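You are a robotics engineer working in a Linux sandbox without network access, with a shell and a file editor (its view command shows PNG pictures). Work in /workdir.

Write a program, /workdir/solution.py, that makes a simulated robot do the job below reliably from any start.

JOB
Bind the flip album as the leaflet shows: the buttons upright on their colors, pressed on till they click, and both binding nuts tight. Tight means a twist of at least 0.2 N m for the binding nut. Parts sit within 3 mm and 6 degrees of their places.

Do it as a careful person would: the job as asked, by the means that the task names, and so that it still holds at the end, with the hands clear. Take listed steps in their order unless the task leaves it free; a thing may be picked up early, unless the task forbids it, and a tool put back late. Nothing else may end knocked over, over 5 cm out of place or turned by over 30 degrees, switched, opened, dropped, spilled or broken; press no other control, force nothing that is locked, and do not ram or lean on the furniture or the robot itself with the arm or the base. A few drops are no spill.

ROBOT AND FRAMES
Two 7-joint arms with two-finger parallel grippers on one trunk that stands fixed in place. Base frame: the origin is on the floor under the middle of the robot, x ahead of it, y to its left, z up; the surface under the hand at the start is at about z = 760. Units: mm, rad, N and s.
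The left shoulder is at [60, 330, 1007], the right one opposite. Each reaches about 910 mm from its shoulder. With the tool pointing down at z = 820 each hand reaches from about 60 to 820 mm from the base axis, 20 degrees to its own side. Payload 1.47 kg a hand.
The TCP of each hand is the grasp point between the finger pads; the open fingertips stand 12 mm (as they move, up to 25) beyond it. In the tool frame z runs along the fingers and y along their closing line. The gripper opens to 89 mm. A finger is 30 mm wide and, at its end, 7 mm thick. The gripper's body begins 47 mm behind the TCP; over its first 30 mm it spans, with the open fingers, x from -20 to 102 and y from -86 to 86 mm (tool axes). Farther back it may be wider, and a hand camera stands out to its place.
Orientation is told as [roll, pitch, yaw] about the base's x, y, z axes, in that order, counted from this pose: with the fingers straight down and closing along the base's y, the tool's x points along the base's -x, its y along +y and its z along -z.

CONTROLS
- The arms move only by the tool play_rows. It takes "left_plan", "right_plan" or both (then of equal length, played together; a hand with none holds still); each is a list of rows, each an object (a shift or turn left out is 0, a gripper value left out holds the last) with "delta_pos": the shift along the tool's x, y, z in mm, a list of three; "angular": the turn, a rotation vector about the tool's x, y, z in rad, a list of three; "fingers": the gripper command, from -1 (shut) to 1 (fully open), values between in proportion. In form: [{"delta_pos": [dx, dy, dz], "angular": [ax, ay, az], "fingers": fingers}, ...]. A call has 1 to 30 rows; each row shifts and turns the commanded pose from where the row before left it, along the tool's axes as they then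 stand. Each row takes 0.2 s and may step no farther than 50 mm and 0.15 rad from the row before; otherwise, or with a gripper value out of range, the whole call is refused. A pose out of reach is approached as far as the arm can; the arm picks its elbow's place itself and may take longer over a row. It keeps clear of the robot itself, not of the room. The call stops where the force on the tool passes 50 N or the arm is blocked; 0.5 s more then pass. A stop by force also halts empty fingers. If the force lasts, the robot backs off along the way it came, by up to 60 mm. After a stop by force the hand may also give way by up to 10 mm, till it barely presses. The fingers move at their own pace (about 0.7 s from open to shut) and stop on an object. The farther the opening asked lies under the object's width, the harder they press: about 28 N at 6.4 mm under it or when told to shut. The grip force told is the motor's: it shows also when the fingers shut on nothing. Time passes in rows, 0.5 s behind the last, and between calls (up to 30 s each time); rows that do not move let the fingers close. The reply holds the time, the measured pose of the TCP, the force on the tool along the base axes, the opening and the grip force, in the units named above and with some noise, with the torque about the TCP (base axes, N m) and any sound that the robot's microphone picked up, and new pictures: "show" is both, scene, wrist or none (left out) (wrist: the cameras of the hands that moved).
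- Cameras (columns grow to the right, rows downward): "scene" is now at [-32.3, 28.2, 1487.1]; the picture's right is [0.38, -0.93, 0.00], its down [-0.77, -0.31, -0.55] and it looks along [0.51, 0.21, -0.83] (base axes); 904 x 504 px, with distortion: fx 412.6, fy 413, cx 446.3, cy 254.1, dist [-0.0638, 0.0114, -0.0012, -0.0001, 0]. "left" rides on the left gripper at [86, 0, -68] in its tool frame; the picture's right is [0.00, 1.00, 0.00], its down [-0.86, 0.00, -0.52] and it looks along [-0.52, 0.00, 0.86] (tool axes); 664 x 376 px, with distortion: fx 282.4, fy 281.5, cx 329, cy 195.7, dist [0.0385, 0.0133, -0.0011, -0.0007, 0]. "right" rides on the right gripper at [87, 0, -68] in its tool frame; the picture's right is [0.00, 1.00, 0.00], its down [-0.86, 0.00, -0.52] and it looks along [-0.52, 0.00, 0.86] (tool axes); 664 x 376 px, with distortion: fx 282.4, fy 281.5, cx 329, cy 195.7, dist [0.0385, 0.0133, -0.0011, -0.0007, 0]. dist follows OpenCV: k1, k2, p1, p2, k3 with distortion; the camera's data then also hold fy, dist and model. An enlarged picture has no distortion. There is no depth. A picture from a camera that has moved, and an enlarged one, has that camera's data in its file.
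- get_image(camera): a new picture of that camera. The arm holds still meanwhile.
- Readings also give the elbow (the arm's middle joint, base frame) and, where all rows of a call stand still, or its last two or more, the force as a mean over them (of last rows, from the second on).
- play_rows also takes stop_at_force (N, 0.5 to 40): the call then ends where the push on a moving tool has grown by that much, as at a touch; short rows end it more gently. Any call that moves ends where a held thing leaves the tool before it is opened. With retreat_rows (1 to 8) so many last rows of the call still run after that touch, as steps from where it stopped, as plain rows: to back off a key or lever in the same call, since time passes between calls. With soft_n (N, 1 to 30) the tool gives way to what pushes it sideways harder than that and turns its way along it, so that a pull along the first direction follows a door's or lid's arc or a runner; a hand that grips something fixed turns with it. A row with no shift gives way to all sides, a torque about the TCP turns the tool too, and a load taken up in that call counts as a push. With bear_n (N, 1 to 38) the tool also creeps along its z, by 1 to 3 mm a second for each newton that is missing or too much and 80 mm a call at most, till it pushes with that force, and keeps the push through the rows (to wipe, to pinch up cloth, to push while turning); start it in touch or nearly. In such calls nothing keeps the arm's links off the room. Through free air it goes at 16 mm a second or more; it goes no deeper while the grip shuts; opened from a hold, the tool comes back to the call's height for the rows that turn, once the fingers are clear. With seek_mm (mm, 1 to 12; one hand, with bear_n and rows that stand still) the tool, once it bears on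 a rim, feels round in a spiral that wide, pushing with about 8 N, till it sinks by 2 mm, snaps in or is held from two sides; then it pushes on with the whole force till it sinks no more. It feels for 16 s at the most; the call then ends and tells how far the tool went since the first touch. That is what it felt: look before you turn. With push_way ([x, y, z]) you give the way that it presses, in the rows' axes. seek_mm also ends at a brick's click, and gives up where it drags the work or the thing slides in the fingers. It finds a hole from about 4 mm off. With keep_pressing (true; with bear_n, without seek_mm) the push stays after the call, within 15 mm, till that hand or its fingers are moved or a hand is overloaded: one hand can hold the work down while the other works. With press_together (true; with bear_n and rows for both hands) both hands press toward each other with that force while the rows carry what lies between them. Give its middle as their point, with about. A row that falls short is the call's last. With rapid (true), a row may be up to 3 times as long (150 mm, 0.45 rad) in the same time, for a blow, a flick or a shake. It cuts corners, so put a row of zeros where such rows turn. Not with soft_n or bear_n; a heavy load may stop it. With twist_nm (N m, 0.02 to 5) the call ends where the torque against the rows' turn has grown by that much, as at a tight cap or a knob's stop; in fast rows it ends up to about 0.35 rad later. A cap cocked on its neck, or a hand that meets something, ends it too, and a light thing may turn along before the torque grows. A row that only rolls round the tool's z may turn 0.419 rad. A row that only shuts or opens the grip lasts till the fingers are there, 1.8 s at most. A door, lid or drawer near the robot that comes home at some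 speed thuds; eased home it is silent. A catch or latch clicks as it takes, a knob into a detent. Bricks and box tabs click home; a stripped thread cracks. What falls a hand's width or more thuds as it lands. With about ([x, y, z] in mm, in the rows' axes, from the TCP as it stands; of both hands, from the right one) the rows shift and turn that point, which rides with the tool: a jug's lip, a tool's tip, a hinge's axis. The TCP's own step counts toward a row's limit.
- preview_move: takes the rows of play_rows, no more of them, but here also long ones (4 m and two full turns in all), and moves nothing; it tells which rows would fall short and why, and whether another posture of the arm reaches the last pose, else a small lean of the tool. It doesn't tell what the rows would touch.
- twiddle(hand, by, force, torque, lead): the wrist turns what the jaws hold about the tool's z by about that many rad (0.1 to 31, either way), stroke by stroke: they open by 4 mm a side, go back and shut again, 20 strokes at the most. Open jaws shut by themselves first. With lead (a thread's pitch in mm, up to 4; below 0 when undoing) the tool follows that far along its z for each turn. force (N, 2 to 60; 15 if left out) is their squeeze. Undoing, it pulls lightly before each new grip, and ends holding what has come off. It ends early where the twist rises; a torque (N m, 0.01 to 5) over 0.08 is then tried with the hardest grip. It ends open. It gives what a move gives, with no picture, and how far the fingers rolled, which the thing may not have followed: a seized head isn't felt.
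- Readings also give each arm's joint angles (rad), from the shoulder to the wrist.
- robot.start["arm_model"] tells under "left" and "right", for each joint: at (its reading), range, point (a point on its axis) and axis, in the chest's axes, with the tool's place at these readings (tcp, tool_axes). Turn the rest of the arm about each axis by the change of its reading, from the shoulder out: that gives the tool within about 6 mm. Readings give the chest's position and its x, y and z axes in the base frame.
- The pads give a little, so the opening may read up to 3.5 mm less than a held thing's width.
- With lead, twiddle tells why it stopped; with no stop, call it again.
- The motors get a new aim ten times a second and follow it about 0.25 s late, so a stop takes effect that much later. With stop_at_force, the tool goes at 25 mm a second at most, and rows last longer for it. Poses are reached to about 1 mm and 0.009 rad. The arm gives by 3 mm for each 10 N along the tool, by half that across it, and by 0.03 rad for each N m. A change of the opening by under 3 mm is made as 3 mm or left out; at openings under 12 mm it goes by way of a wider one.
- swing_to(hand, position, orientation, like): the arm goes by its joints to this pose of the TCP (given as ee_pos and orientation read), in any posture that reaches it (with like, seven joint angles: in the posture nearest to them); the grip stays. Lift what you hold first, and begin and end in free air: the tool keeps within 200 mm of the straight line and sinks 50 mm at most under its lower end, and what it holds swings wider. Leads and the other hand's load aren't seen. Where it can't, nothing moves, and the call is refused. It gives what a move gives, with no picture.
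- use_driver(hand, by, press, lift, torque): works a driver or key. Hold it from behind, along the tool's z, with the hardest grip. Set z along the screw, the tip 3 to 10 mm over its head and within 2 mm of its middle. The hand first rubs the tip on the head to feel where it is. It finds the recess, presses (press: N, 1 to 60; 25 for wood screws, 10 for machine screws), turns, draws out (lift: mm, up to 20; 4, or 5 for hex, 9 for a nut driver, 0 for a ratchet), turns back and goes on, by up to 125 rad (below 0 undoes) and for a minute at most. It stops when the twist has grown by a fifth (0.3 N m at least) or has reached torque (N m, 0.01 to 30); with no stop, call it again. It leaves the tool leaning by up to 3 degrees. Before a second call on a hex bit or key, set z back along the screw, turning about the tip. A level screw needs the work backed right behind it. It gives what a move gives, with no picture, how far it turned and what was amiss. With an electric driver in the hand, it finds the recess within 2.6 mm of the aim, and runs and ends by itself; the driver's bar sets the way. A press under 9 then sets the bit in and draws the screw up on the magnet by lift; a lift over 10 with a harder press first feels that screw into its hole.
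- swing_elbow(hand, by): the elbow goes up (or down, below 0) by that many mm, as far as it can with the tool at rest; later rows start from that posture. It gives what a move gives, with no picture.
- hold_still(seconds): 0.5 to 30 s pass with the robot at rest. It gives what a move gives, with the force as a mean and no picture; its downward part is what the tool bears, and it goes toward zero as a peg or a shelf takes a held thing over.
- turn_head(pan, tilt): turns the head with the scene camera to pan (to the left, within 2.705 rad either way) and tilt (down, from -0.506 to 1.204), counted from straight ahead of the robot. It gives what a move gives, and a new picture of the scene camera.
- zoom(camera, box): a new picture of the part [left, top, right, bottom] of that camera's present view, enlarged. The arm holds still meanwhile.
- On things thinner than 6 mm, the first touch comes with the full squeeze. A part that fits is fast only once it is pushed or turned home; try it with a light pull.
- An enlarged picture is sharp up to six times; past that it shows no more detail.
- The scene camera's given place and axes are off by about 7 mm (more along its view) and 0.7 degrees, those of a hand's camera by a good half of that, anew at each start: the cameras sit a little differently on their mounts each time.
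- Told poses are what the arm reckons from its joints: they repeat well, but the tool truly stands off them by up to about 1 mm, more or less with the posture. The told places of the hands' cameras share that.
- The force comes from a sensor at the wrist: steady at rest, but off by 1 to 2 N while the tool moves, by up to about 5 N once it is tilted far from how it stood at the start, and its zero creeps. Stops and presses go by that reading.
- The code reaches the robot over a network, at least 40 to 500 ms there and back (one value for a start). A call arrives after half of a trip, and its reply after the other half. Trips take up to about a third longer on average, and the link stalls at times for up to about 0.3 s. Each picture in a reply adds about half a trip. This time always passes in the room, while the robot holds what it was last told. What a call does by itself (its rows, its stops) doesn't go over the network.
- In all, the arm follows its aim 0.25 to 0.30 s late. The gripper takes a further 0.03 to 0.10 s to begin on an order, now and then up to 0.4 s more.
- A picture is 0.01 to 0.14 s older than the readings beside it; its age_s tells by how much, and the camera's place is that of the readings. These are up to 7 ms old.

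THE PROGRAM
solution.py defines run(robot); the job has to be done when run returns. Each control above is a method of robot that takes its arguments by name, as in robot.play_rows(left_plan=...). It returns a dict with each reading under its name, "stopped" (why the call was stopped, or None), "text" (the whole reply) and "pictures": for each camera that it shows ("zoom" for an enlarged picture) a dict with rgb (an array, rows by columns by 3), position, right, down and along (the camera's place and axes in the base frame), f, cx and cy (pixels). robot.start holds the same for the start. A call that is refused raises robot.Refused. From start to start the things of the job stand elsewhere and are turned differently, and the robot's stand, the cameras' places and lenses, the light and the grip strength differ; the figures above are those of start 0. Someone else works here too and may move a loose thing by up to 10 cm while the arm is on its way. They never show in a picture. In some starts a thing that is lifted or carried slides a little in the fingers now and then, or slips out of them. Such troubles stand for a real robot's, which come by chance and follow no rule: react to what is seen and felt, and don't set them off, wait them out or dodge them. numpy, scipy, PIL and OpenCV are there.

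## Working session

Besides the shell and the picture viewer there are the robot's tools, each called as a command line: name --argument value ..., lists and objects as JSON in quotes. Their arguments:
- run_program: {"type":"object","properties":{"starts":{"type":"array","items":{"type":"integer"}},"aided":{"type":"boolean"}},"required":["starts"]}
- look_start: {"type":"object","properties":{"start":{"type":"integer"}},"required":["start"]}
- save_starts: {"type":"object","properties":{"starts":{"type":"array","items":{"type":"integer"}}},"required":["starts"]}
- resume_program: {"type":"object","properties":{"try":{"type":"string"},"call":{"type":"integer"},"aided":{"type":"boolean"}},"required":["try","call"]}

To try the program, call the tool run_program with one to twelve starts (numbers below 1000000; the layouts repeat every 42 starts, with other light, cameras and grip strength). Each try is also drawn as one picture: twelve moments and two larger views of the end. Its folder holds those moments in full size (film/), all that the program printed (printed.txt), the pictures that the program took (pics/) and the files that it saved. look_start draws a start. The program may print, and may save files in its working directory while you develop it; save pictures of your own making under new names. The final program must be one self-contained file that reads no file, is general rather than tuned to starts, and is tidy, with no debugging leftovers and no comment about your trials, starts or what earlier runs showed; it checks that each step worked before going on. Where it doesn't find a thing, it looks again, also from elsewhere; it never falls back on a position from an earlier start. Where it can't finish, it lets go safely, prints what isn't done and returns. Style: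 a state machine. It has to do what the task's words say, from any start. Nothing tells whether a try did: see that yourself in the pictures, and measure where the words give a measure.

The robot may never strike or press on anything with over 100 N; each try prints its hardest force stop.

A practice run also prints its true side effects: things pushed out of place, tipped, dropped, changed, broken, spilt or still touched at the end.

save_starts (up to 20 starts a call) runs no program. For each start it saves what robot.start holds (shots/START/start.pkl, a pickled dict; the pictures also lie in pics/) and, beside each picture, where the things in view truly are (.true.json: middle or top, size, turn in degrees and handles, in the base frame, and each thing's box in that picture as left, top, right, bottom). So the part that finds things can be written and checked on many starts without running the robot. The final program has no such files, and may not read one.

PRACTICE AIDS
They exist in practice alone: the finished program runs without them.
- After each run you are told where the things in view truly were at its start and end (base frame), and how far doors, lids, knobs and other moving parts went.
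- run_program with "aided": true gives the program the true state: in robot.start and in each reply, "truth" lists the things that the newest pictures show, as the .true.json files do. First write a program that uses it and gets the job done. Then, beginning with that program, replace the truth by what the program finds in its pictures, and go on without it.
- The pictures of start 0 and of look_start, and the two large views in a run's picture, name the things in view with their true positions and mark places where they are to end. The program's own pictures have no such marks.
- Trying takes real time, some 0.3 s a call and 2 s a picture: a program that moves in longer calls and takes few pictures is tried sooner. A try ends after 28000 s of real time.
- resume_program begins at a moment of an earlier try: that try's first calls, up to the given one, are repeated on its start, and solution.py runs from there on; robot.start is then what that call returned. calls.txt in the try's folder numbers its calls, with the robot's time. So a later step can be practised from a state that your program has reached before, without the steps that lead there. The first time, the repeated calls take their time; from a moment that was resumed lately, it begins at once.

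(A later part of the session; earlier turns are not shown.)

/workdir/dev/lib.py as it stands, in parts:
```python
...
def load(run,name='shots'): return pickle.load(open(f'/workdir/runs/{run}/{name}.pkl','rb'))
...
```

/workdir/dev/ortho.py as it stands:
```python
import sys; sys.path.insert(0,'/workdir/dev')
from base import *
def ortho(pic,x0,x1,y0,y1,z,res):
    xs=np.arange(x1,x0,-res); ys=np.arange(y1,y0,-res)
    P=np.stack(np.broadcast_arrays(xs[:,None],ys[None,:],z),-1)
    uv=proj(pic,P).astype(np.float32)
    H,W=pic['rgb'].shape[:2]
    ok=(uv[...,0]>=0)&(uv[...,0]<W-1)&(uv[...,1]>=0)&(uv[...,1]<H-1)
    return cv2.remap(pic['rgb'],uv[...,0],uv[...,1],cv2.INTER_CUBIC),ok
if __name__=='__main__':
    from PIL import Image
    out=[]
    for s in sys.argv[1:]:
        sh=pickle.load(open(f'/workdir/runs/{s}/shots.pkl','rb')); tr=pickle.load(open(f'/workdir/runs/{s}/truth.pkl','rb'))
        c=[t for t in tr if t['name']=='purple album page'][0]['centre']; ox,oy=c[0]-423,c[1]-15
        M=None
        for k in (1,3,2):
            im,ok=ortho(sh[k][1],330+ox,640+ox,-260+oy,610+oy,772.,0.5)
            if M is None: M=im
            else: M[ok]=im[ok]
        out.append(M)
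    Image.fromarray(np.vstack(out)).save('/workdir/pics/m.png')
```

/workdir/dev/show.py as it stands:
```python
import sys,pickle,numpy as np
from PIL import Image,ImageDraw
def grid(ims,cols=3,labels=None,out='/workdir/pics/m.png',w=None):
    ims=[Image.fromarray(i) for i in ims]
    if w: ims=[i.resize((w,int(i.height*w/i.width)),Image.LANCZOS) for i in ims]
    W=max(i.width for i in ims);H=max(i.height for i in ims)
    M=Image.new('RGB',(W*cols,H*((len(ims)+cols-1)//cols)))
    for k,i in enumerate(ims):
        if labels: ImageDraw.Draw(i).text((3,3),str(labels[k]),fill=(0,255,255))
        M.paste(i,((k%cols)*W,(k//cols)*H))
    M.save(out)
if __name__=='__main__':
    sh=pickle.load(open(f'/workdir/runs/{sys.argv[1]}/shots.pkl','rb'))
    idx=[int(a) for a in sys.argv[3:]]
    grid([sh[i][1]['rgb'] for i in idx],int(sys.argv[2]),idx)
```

```bash
cd /workdir && cat > dev/tt.py <<'E'
import json,glob,pickle,numpy as np
for s in range(20):
    th={}
    for f in glob.glob(f'/workdir/shots/{s}/pics/*.true.json'):
        for t in json.load(open(f))['things']:
            th[(t['name'],tuple(t['centre']))]=t
    th=list(th.values())
    sp=[t for t in th if t['name']=='purple album page']
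    ref=None
    for n,c in(('purple album page',(423,15)),('green album page',(423,345)),('album front cover',(527,345)),('orange album page',(423,500))):
        a=[t for t in th if t['name']==n]
        if a: ref=np.array(a[0]['centre'][:2])-c; break
    print(s,'off',ref, ' | '.join(f"{t['name'][:5]} {t['centre'][0]-ref[0]-475:.0f},{t['centre'][1]-ref[1]-180:.0f},{t['centre'][2]:.0f} t{t['tilt']}" for t in th if 'butt' in t['name'] or 'nut' in t['name']))
    print('     ',' '.join(f"{t['name'][:3]}({t['centre'][0]-ref[0]-475:.0f},{t['centre'][1]-ref[1]-180:.0f},{t['yaw']:.0f})" for t in sorted(th,key=lambda t:t['name']) if not('butt' in t['name'] or 'nut' in t['name'] or 'spac' in t['name'])))
E
python dev/tt.py; python dev/ortho.py 005_start0 005_start1 005_start2
```

```text
0 off [0. 0.] pumpk -121,-162,769 t26 | ghost 131,-105,765 t0 | cat b 77,-186,771 t0 | bat b 109,126,771 t0
      alb(52,165,-90) cre(52,320,-90) gre(-52,165,-90) ora(-52,320,-90) pur(-52,-165,-90) was(-80,30,-90) was(-80,-30,-90)
1 off [0. 0.] pumpk 33,-107,771 t0 | ghost 107,-200,771 t0 | cat b 126,-78,768 t18 | bat b 118,-137,770 t36
      alb(52,165,-90) cre(52,320,-90) gre(-52,165,-90) ora(-52,320,-90) pur(-52,-165,-90) was(-80,30,-90) was(-80,-30,-90)
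2 off [   0. -100.] pumpk 134,-119,765 t0 | ghost -120,-25,769 t27 | cat b 42,-144,771 t0 | bat b 120,124,769 t26
      alb(52,165,-90) cre(52,320,-90) gre(-52,165,-90) ora(-52,320,-90) pur(-52,-165,-90) was(-80,30,-90) was(-80,-30,-90)
3 off [-50.  50.] pumpk 42,-137,771 t0 | ghost 118,-142,770 t36 | cat b 122,20,768 t22 | bat b 80,41,771 t0
      alb(52,165,-90) cre(52,320,-90) gre(-52,165,-90) ora(-52,320,-90) pur(-52,-165,-90) was(-80,30,-90) was(-80,-30,-90)
4 off [ 0. 50.] pumpk -87,70,771 t0 | ghost 129,22,765 t0 | cat b 74,22,771 t0 | bat b 114,-193,771 t0
      alb(52,165,-90) cre(52,320,-90) gre(-52,165,-90) ora(-52,320,-90) pur(-52,-165,-90) was(-80,30,-90) was(-80,-30,-90)
5 off [ 150. -100.] pumpk -122,-273,768 t23 | ghost 100,-77,771 t0 | cat b 7,-116,771 t0 | bat b 130,-380,765 t0
      alb(52,165,-90) cre(52,320,-90) gre(-52,165,-90) ora(-52,320,-90) pur(-52,-165,-90) was(-80,30,-90) was(-80,-30,-90)
6 off [50.  0.] pumpk 45,-183,771 t0 | ghost -2,-409,769 t30 | cat b -106,-232,771 t0 | bat b 6,-80,771 t0
      alb(52,165,-90) cre(52,320,-90) gre(-52,165,-90) ora(-52,320,-90) pur(-52,-165,-90) was(-80,30,-90) was(-80,-30,-90)
7 off [ 100. -200.] pumpk 119,-161,770 t31 | ghost -118,-142,770 t35 | cat b 10,-192,771 t0 | bat b 119,-89,770 t31
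      alb(52,165,-90) cre(52,320,-90) gre(-52,165,-90) ora(-52,320,-90) pur(-52,-165,-90) was(-80,30,-90) was(-80,-30,-90)
8 off [ 0. 50.] pumpk 41,-171,771 t0 | ghost 96,-196,771 t0 | cat b 73,-54,771 t0 | bat b -43,-18,771 t0
      alb(52,165,-90) cre(52,320,-90) gre(-52,165,-90) ora(-52,320,-90) pur(-52,-165,-90) was(-80,30,-90) was(-80,-30,-90)
9 off [-50.   0.] pumpk 133,-145,765 t0 | ghost 127,43,765 t0 | cat b 63,-59,771 t0 | bat b 110,-218,771 t0
      alb(52,165,-90) cre(52,320,-90) gre(-52,165,-90) ora(-52,320,-90) pur(-52,-165,-90) was(-80,30,-90) was(-80,-30,-90)
10 off [  50. -150.] pumpk 19,-103,771 t0 | ghost 96,-217,771 t0 | cat b 114,-105,771 t0 | bat b 110,272,771 t0
      alb(52,165,-90) cre(52,320,-90) gre(-52,165,-90) ora(-52,320,-90) pur(-52,-165,-90) was(-80,30,-90) was(-80,-30,-90)
11 off [-50.   0.] pumpk -3,-422,765 t0 | ghost 76,18,771 t0 | cat b -121,-48,769 t24 | bat b 6,-176,771 t0
      alb(52,165,-90) cre(52,320,-90) gre(-52,165,-90) ora(-52,320,-90) pur(-52,-165,-90) was(-80,30,-90) was(-80,-30,-90)
12 off [100.   0.] pumpk -119,-165,770 t33 | ghost -51,-67,771 t0 | cat b 17,-217,771 t0 | bat b 119,-235,769 t31
      alb(52,165,-90) cre(52,320,-90) gre(-52,165,-90) ora(-52,320,-90) pur(-52,-165,-90) was(-80,30,-90) was(-80,-30,-90)
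13 off [150. -50.] pumpk -123,70,768 t22 | ghost 40,-176,771 t0 | cat b -68,-69,771 t0 | bat b -121,-316,769 t24
      alb(52,165,-90) cre(52,320,-90) gre(-52,165,-90) ora(-52,320,-90) pur(-52,-165,-90) was(-80,30,-90) was(-80,-30,-90)
14 off [100. -50.] pumpk 127,-298,765 t0 | ghost 96,63,771 t0 | cat b -122,-152,768 t23 | bat b 109,-58,771 t0
      alb(52,165,-90) cre(52,320,-90) gre(-52,165,-90) ora(-52,320,-90) pur(-52,-165,-90) was(-80,30,-90) was(-80,-30,-90)
15 off [100.   0.] pumpk 126,-115,768 t17 | ghost 73,-60,771 t0 | cat b 41,-148,771 t0 | bat b -114,-70,771 t0
      alb(52,165,-90) cre(52,320,-90) gre(-52,165,-90) ora(-52,320,-90) pur(-52,-165,-90) was(-80,30,-90) was(-80,-30,-90)
16 off [  50. -100.] pumpk -122,-209,769 t23 | ghost 28,-167,771 t0 | cat b 122,-142,769 t23 | bat b -122,-137,769 t23
      alb(52,165,-90) cre(52,320,-90) gre(-52,165,-90) ora(-52,320,-90) pur(-52,-165,-90) was(-80,30,-90) was(-80,-30,-90)
17 off [ 150. -100.] pumpk 132,-334,765 t0 | ghost 46,-410,769 t26 | cat b 20,-183,771 t0 | bat b 18,-233,771 t0
      alb(52,165,-90) cre(52,320,-90) gre(-52,165,-90) ora(-52,320,-90) pur(-52,-165,-90) was(-80,30,-90) was(-80,-30,-90)
18 off [ 50. -50.] pumpk 61,8,771 t0 | ghost 128,-241,765 t0 | cat b 105,-195,771 t0 | bat b 122,126,769 t22
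      alb(52,165,-90) cre(52,320,-90) gre(-52,165,-90) ora(-52,320,-90) pur(-52,-165,-90) was(-80,30,-90) was(-80,-30,-90)
19 off [50.  0.] pumpk 16,-99,771 t0 | ghost 69,6,771 t0 | cat b 133,-194,765 t0 | bat b 120,-135,769 t27
      alb(52,165,-90) cre(52,320,-90) gre(-52,165,-90) ora(-52,320,-90) pur(-52,-165,-90) was(-80,30,-90) was(-80,-30,-90)
```

View /workdir/pics/m.png

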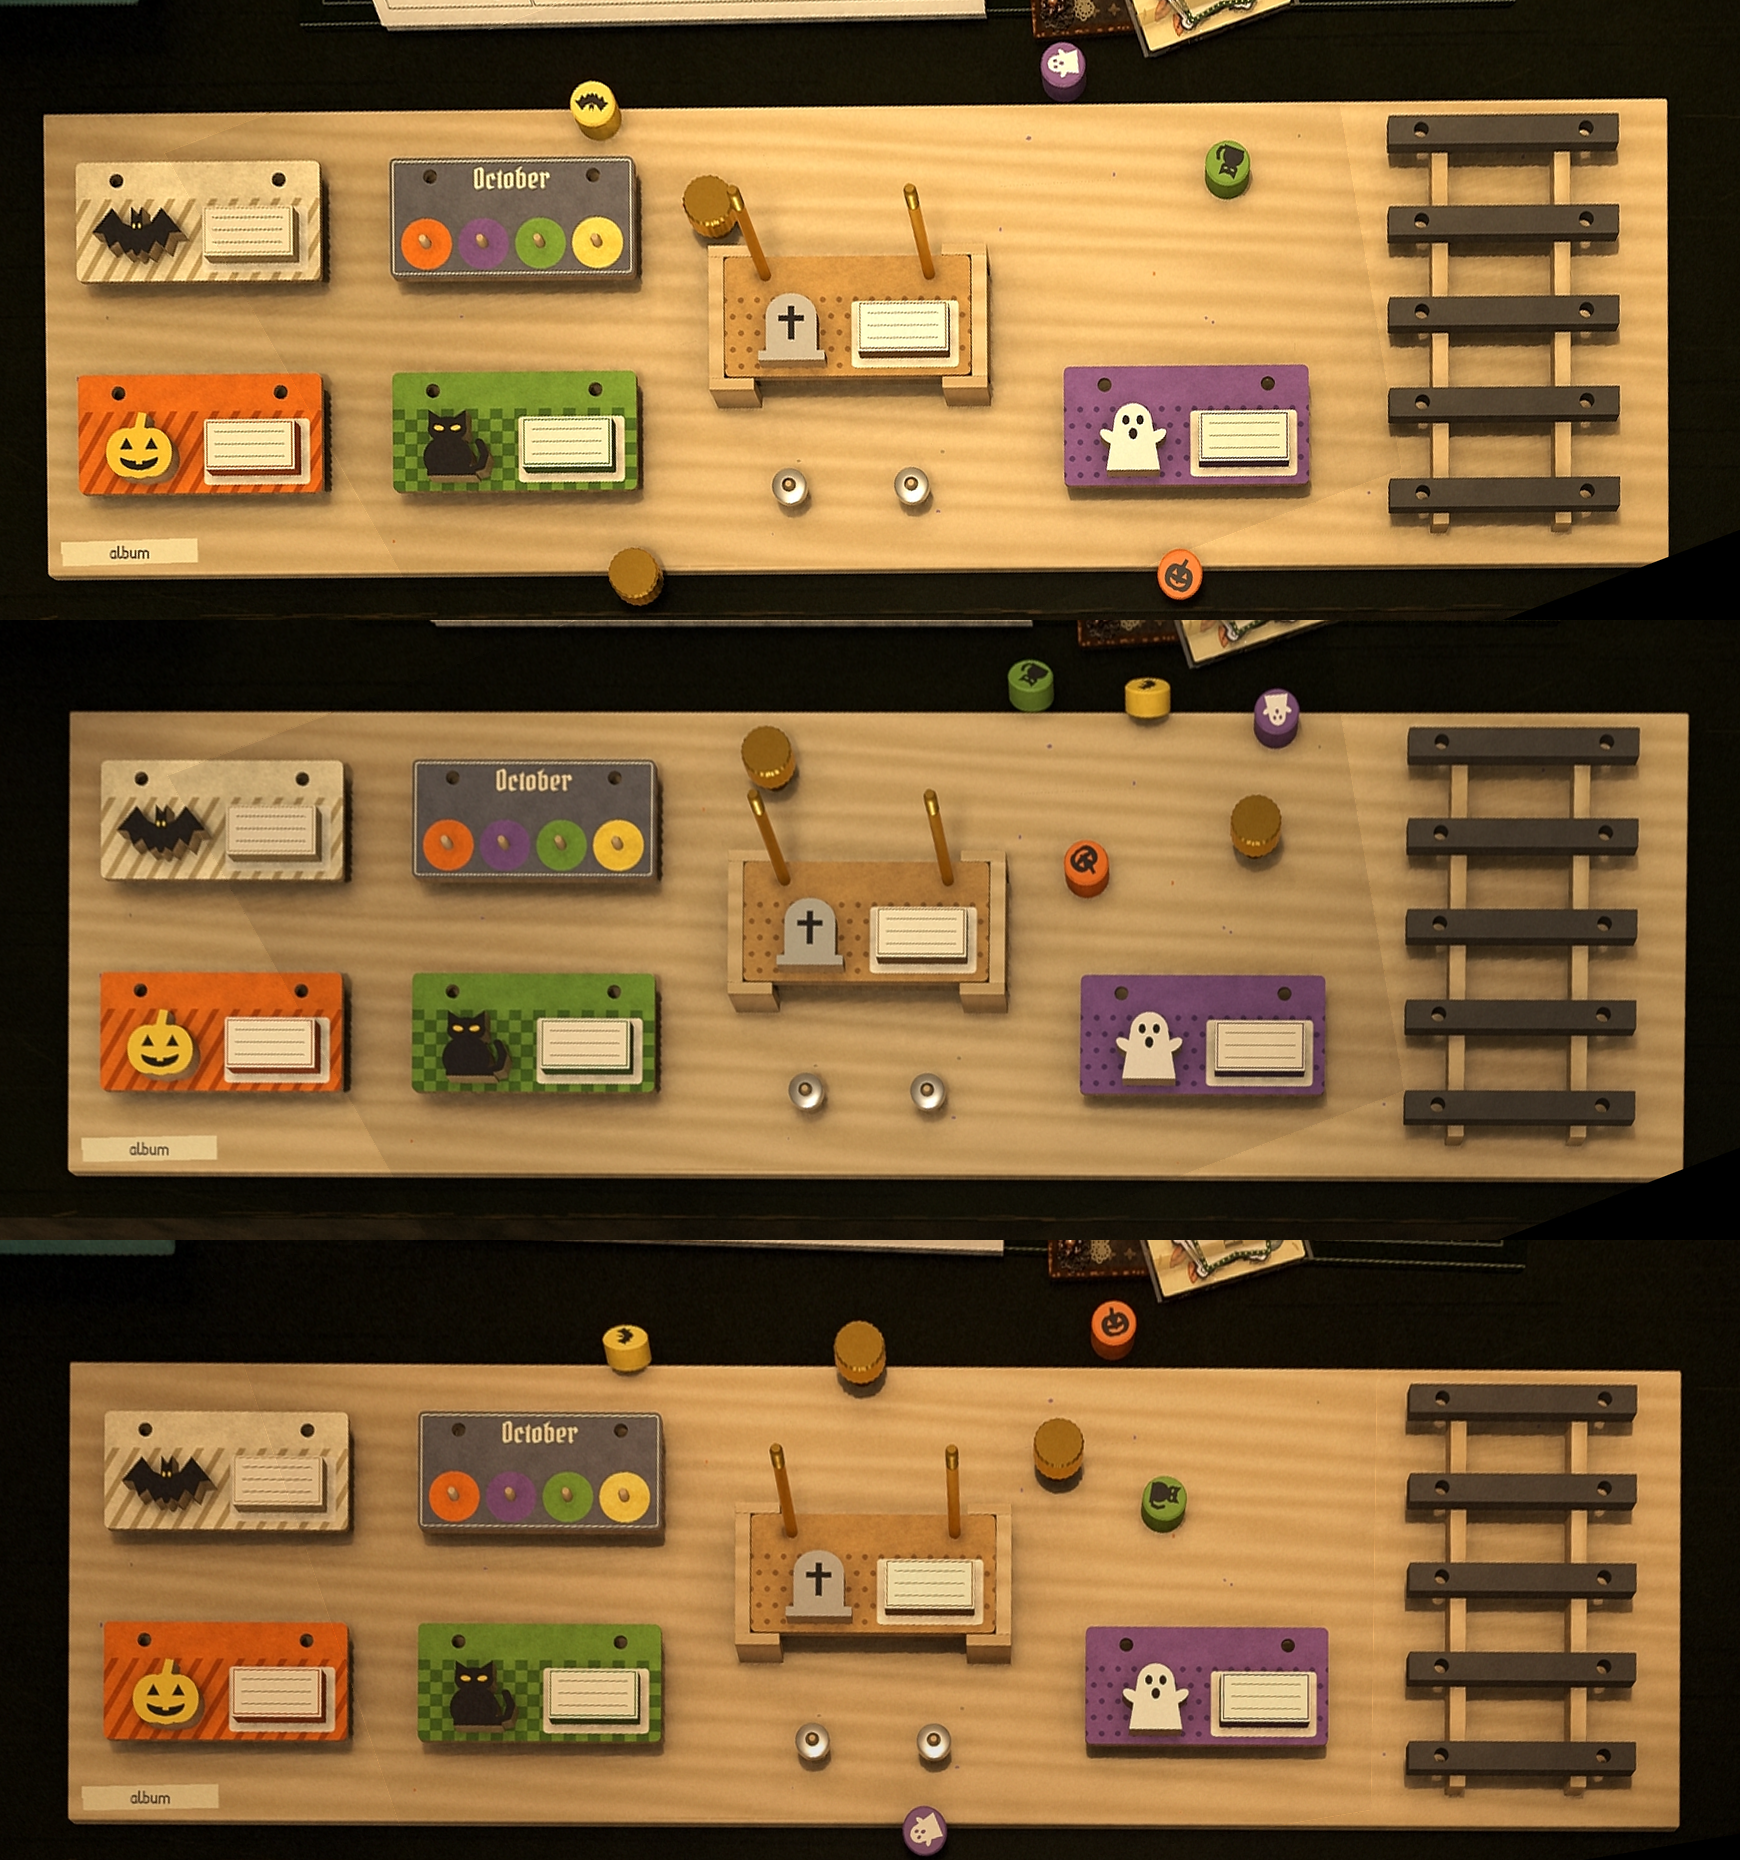

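```bash
cd /workdir && cat dev/phys2.py dev/phys3.py; cut -c1-330 runs/011_start0/printed.txt | tail -22; python dev/show.py 006_start0 3 13 17 23 33 45 49
```

```text
def run(robot):
    b=C(robot); h='left'
    b.aim[h]=(np.array([475,180,885.]),ori(np.pi/2))
    top=820.6
    for name,xy,zb,pick,place,py in (('cat',(552,-6),766,250,90,166),('bat',(584,306),766,86,270,138),('ghost',(606,75),760,5,270,194)):
        print('---',name)
        turn(b,h,np.radians(pick))
        b.pick(h,xy,zb+2,22,34,np.radians(pick)); b.move(h,[462,py,885]); turn(b,h,np.radians(place))
        b.z(h,top+2+10+tip(22)); b.zoom(h,[230,200,430,313])
        b.z(h,top+2+tip(22)-2,step=2,stop_at_force=4)
        b.z(h,top+2+tip(22)-10,step=1,stop_at_force=25)
        b.zoom(h,[230,200,430,313])
        b.grip(h,28); b.z(h,885); b.zoom(h,[130,50,530,276])
    turn(b,h,np.pi/2)
    for y,py in ((210,220),(150,140)):
        print('--- washer')
        b.pick(h,(395,y),774.5,16.8,28); b.move(h,[495,py,885]); b.z(h,838+tip(17)); b.zoom(h,[230,200,430,313])
        b.z(h,top+tip(17)-3,step=3,stop_at_force=4); b.grip(h,24); b.z(h,885)
    print('--- nut')
    b.pick(h,(531,247.4),777,24.8,36,np.radians(45)); b.move(h,[495,220,895],ori(np.pi/2))
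    b.z(h,834+5+11+tip(25)); b.zoom(h,[230,200,430,313]); b.z(h,825+11+tip(25),step=2,stop_at_force=4); b.zoom(h,[230,200,430,313])
    b.save()
def run(robot):
    b=C(robot); h='left'
    print(robot.start['text'])
    def tw(**k):
        b.last=robot.twiddle(hand=h,**k); b.say(h,'twiddle',k)
        print('   TEXT',[l for l in b.last['text'].split('\n') if not l.startswith(('left_','right_','chest','head','t:'))], [(a,b.last[a]) for a in b.last if not a.startswith(('left','right','chest','head','text','truth','pictures'))])
        b.zoom(h,[230,200,430,313])
    tw(by=6.28,lead=1.0,force=15)
    tw(by=12.56,lead=1.0,force=15)
    tw(by=31,lead=1.0,force=15,torque=0.35)
    tw(by=31,lead=1.0,force=15,torque=0.35)
    b.save()
3.34 times; it has an f, cx and cy of its own
389.4 left twiddle {'by': 6.28, 'lead': 1.0, 'force': 15} -> [494.8, 219.4, 867.1] [-0.006, -0.002, 1.574] F [0.2, 0.0, 0.4] T [0.01, 0.02, -0.01] w 37.6 0.0 None
   TEXT ['fingers rolled: 6.283', 'strokes: 3'] [('stopped', None), ('t', 389.4), ('fingers rolled', 6.283), ('strokes', 3)]
439.1 left twiddle {'by': 12.56, 'lead': 1.0, 'force': 15} -> [495.2, 220.1, 865.5] [-0.016, -0.005, 1.585] F [0.2, -0.6, 0.3] T [0.09, 0.02, -0.01] w 37.6 0.0 None
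   TEXT ['fingers rolled: 12.566', 'strokes: 5'] [('stopped', None), ('t', 439.1), ('fingers rolled', 12.566), ('strokes', 5)]
501.1 left twiddle {'by': 31, 'lead': 1.0, 'force': 15, 'torque': 0.35} -> [493.0, 220.4, 863.8] [-0.019, -0.019, 0.19] F [0.6, 0.0, 0.6] T [0.0, 0.08, -0.02] w 37.6 0.0 None
   TEXT ['fingers rolled: 17.104', 'strokes: 6'] [('stopped', None), ('t', 501.1), ('fingers rolled', 17.104), ('strokes', 6)]
526.7 left twiddle {'by': 31, 'lead': 1.0, 'force': 15, 'torque': 0.35} -> [493.8, 219.7, 865.3] [-0.026, 0.002, 1.082] F [0.1, 0.2, 0.4] T [-0.02, 0.01, -0.02] w 36.4 0.0 the twist at the wrist rose to the torque asked for
   TEXT ['fingers rolled: 2.391', 'strokes: 3', 'stopped: the twist at the wrist rose to the torque asked for'] [('stopped', 'the twist at the wrist rose to the torque asked for'), ('t', 526.7), ('fingers rolled', 2.391), ('strokes', 3)]
```

View /workdir/pics/m.png

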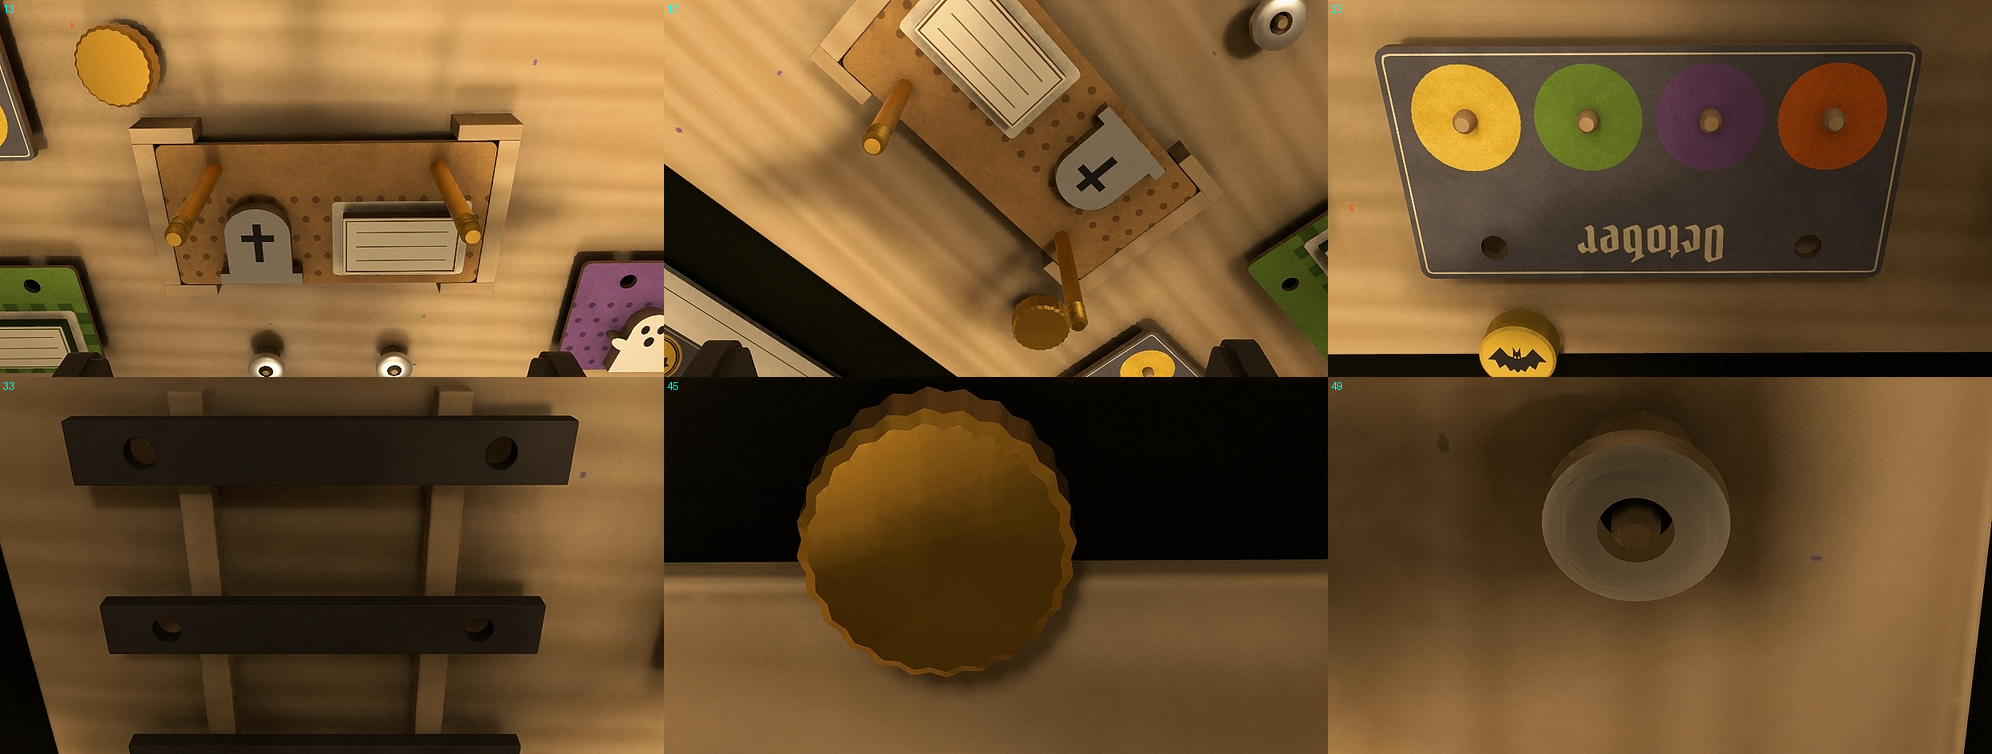

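```bash
cd /workdir && grep -h "move" runs/009_start0/printed.txt | sed -n '8,42p' | cut -c1-170; python - <<'E'
import pickle
sh=pickle.load(open('/workdir/runs/005_start0/shots.pkl','rb'))
for s in sh:
    p=s[1]; print({k:(v.shape if k=='rgb' else v) for k,v in p.items()})
st=pickle.load(open('/workdir/shots/0/start.pkl','rb')); print(st.keys())
E
```

```text
18.1 left move [495 180 885] -> [495.0, 181.1, 885.2] [0.003, 0.0, 1.573] F [0.2, 0.1, -0.2] T [-0.01, 0.03, 0.0] w 14.0 27.6 None
19.1 left move [495.  180.  869.9] -> [494.8, 180.2, 870.2] [0.002, -0.002, 1.573] F [0.0, 0.1, 0.0] T [-0.02, 0.0, 0.0] w 14.0 27.5 None
23.7 left move [495. 180. 805.] -> [495.5, 180.0, 807.4] [0.002, -0.002, 1.573] F [-0.9, -0.2, 3.1] T [0.07, 0.03, 0.01] w 14.0 27.9 None
26.4 left move [495. 180. 885.] -> [494.6, 181.0, 885.4] [0.002, -0.002, 1.573] F [-0.2, 0.2, -0.4] T [-0.02, -0.02, 0.01] w 18.0 0.2 None
27.4 left move [495. 180. 885.] -> [494.9, 180.7, 885.4] [0.002, -0.002, 1.573] F [0.0, 0.2, 0.0] T [-0.03, -0.01, 0.0] w 18.0 0.1 None
29.1 left move [423. 345. 885.] -> [422.3, 345.7, 885.7] [-0.002, 0.005, 1.573] F [0.1, 0.2, 0.2] T [-0.01, 0.01, 0.01] w 70.4 0.1 None
30.3 left move [423.  345.  817.7] -> [422.3, 346.2, 818.5] [0.004, 0.002, 1.571] F [0.0, 0.1, 0.4] T [-0.02, 0.0, 0.0] w 70.4 0.0 None
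31.7 left move [423.  345.  792.7] -> [422.1, 345.6, 793.4] [0.002, 0.002, 1.571] F [0.3, -0.2, 0.1] T [0.03, 0.04, 0.0] w 70.4 0.0 None
34.8 left move [423.  345.  807.7] -> [422.4, 345.8, 808.3] [0.0, 0.004, 1.571] F [0.2, -0.4, -0.4] T [0.06, 0.03, 0.0] w 58.0 27.1 None
36.0 left move [423. 345. 885.] -> [422.4, 345.4, 885.4] [0.0, 0.002, 1.571] F [0.5, 0.5, -0.4] T [-0.07, 0.07, 0.0] w 58.0 27.8 None
37.9 left move [475 180 885] -> [475.2, 180.3, 885.3] [0.0, 0.004, 1.571] F [-0.1, 0.1, 0.0] T [-0.02, -0.01, 0.0] w 58.0 27.9 None
38.9 left move [475.  180.  861.2] -> [474.9, 180.8, 862.5] [0.0, 0.004, 1.571] F [-0.1, 0.0, -0.5] T [0.0, 0.0, -0.01] w 58.0 27.1 None
43.0 left move [475.  180.  802.8] -> [475.2, 180.6, 805.4] [-0.003, 0.003, 1.572] F [-1.0, 0.7, 4.3] T [-0.03, -0.03, 0.01] w 58.0 27.0 None
46.3 left move [475. 180. 885.] -> [474.5, 180.3, 886.2] [0.0, 0.0, 1.571] F [0.2, 0.0, -0.2] T [0.0, 0.03, 0.0] w 66.0 0.1 None
47.2 left move [475. 180. 885.] -> [474.7, 180.5, 885.6] [0.003, 0.0, 1.573] F [0.0, 0.0, -0.2] T [0.01, 0.01, -0.01] w 66.0 0.1 None
50.0 left move [ 431. -140.  885.] -> [431.0, -139.7, 885.3] [0.003, -0.002, 1.573] F [0.1, 0.4, 0.0] T [-0.03, 0.02, 0.01] w 26.0 0.0 None
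51.2 left move [ 431.  -140.   825.9] -> [431.2, -140.5, 827.3] [0.002, 0.0, 1.571] F [0.1, -0.3, 0.0] T [0.04, 0.01, 0.0] w 26.0 0.0 None
52.6 left move [ 431.  -140.   800.9] -> [431.3, -140.0, 802.3] [0.003, 0.0, 1.571] F [0.0, 0.0, 0.6] T [0.0, 0.0, 0.0] w 26.0 0.2 None
55.8 left move [ 431.  -140.   815.9] -> [431.0, -139.6, 817.2] [0.003, 0.0, 1.571] F [0.3, 0.3, 0.0] T [-0.05, 0.05, -0.01] w 14.0 28.0 None
57.1 left move [ 431. -140.  885.] -> [431.4, -139.7, 885.8] [0.003, 0.0, 1.571] F [0.5, 0.0, -0.2] T [0.0, 0.08, 0.0] w 14.0 28.0 None
59.7 left move [495 180 885] -> [494.0, 180.8, 885.6] [0.003, 0.0, 1.573] F [0.1, 0.3, 0.1] T [-0.03, 0.02, 0.0] w 14.0 27.3 None
60.7 left move [495.  180.  869.9] -> [494.6, 180.1, 870.9] [0.003, 0.0, 1.571] F [0.0, -0.1, 0.3] T [0.03, 0.01, 0.0] w 14.0 27.4 None
64.6 left move [495. 180. 814.] -> [494.9, 180.2, 815.5] [0.003, 0.0, 1.571] F [-0.5, 0.1, 2.4] T [0.05, 0.04, -0.01] w 14.0 27.8 None
67.3 left move [495. 180. 885.] -> [494.1, 180.8, 885.9] [0.002, 0.0, 1.573] F [-0.2, 0.2, -0.5] T [-0.02, -0.02, -0.01] w 18.0 0.0 None
68.3 left move [495. 180. 885.] -> [494.4, 180.6, 886.1] [0.003, 0.0, 1.573] F [0.1, 0.1, -0.4] T [-0.01, 0.01, -0.01] w 18.0 0.1 None
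70.8 left move [527. 500. 885.] -> [527.0, 501.0, 885.7] [0.003, 0.0, 1.571] F [0.5, -0.1, 0.1] T [0.02, 0.06, -0.01] w 70.0 0.1 None
72.0 left move [527.  500.  817.7] -> [526.7, 501.1, 818.0] [0.005, -0.002, 1.571] F [0.3, -0.1, 0.0] T [0.01, 0.03, -0.01] w 70.0 0.1 None
73.4 left move [527.  500.  792.7] -> [526.7, 500.9, 792.9] [0.003, -0.002, 1.571] F [0.0, -0.1, 0.2] T [0.02, 0.01, -0.01] w 70.0 0.0 None
76.5 left move [527.  500.  807.7] -> [526.3, 501.0, 808.4] [0.003, -0.002, 1.571] F [0.0, -0.3, -0.1] T [0.05, 0.0, -0.01] w 58.0 27.2 None
77.7 left move [527. 500. 885.] -> [525.9, 500.8, 886.0] [0.003, -0.002, 1.571] F [0.0, 0.1, 0.0] T [-0.01, 0.0, -0.01] w 58.0 27.0 None
80.5 left move [475 180 885] -> [474.2, 180.2, 885.6] [0.0, 0.003, 1.571] F [-0.1, 0.2, 0.3] T [-0.03, -0.02, 0.0] w 58.0 27.0 None
81.5 left move [475.  180.  861.2] -> [475.1, 180.8, 862.0] [0.0, 0.003, 1.573] F [-0.2, -0.3, -0.5] T [0.05, -0.03, -0.01] w 58.0 27.1 None
85.3 left move [475.  180.  811.8] -> [475.1, 180.5, 813.2] [-0.001, 0.0, 1.572] F [-0.1, -0.1, 1.9] T [0.12, -0.03, 0.01] w 58.0 27.1 None
88.0 left move [475. 180. 885.] -> [474.6, 180.9, 885.9] [-0.003, 0.002, 1.57] F [0.1, -0.2, 0.5] T [0.03, 0.04, 0.0] w 65.6 0.1 None
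88.9 left move [475. 180. 885.] -> [474.7, 180.7, 885.9] [-0.001, 0.0, 1.57] F [0.2, 0.0, -0.2] T [0.0, 0.04, -0.01] w 65.6 0.1 None
{'position': array([ -28.8,   27.8, 1490.7]), 'right': array([ 0.3552, -0.9348,  0.    ]), 'down': array([-0.7534, -0.2863, -0.592 ]), 'along': array([ 0.5534,  0.2103, -0.8059]), 'f': 412.6, 'cx': 446.3, 'cy': 254.1, 'fy': 413.0, 'dist': array([-0.0638,  0.0114, -0.0012, -0.0001,  0.    ]), 'model': 'radial', 'age_s': 0.08, 'rgb': (504, 904, 3)}
{'position': array([ -28.8,   27.8, 1490.7]), 'right': array([ 0.3552, -0.9348,  0.    ]), 'down': array([-0.7534, -0.2863, -0.592 ]), 'along': array([ 0.5534,  0.2103, -0.8059]), 'f': 1405.5, 'cx': -26.4, 'cy': 120.7, 'age_s': 0.109, 'rgb': (506, 904, 3)}
{'position': array([ -28.8,   27.8, 1490.7]), 'right': array([ 0.3552, -0.9348,  0.    ]), 'down': array([-0.7534, -0.2863, -0.592 ]), 'along': array([ 0.5534,  0.2103, -0.8059]), 'f': 1535.4, 'cx': 390.5, 'cy': 249.4, 'age_s': 0.085, 'rgb': (506, 904, 3)}
{'position': array([ -28.8,   27.8, 1490.7]), 'right': array([ 0.3552, -0.9348,  0.    ]), 'down': array([-0.7534, -0.2863, -0.592 ]), 'along': array([ 0.5534,  0.2103, -0.8059]), 'f': 1623.6, 'cx': 814.2, 'cy': 377.2, 'age_s': 0.095, 'rgb': (506, 904, 3)}
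dict_keys(['stopped', 'text', 't', 'left_ee_pos', 'left_orientation', 'left_ft_force', 'left_torque', 'left_gripper_width', 'left_grasp_force', 'left_joint angles', 'left_elbow', 'right_ee_pos', 'right_orientation', 'right_ft_force', 'right_torque', 'right_gripper_width', 'right_grasp_force', 'right_joint angles', 'right_elbow', 'chest position', 'chest axes', 'head pan, tilt', 'pictures', 'arm_model'])
```

```bash
cd /workdir && python - <<'E'
import sys; sys.path.insert(0,'dev')
from lib import *
sh=load('010_start0'); print(len(sh))
for i,s in enumerate(sh): print(i,s[2]['left_ee_pos'],s[2]['left_orientation'],s[2]['left_gripper_width'],s[1]['f'])
grid([(255*(sh[i][1]['rgb']/255.)**0.75).astype(np.uint8) for i in (0,2,3,6,8,9,11,12)],3,(0,2,3,6,8,9,11,12))
E
```

```text
13
0 [461.4, 167.2, 859.1] [-0.002, 0.002, 1.574] 22.0 941.9
1 [462.5, 165.8, 849.5] [-0.004, 0.004, 1.573] 22.0 941.9
2 [461.1, 168.0, 884.6] [-0.003, 0.003, 1.572] 27.6 473.3
3 [461.6, 139.3, 856.5] [0.001, -0.002, -1.565] 22.4 941.9
4 [461.6, 137.4, 845.2] [0.007, -0.002, -1.564] 22.0 941.9
5 [461.7, 139.6, 885.4] [-0.002, 0.002, -1.564] 28.0 473.3
6 [461.9, 195.2, 858.1] [0.002, 0.002, -1.569] 22.0 941.9
7 [462.8, 194.2, 845.7] [0.007, 0.0, -1.569] 22.0 941.9
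8 [462.2, 195.1, 883.9] [-0.002, -0.003, -1.569] 28.0 473.3
9 [494.0, 220.2, 862.1] [0.002, 0.002, 1.572] 16.8 941.9
10 [494.9, 139.8, 863.1] [0.002, 0.002, 1.572] 16.8 941.9
11 [494.6, 220.1, 875.3] [0.002, 0.0, 1.576] 25.2 941.9
12 [495.5, 220.1, 866.9] [0.003, 0.002, 1.576] 24.8 941.9
```

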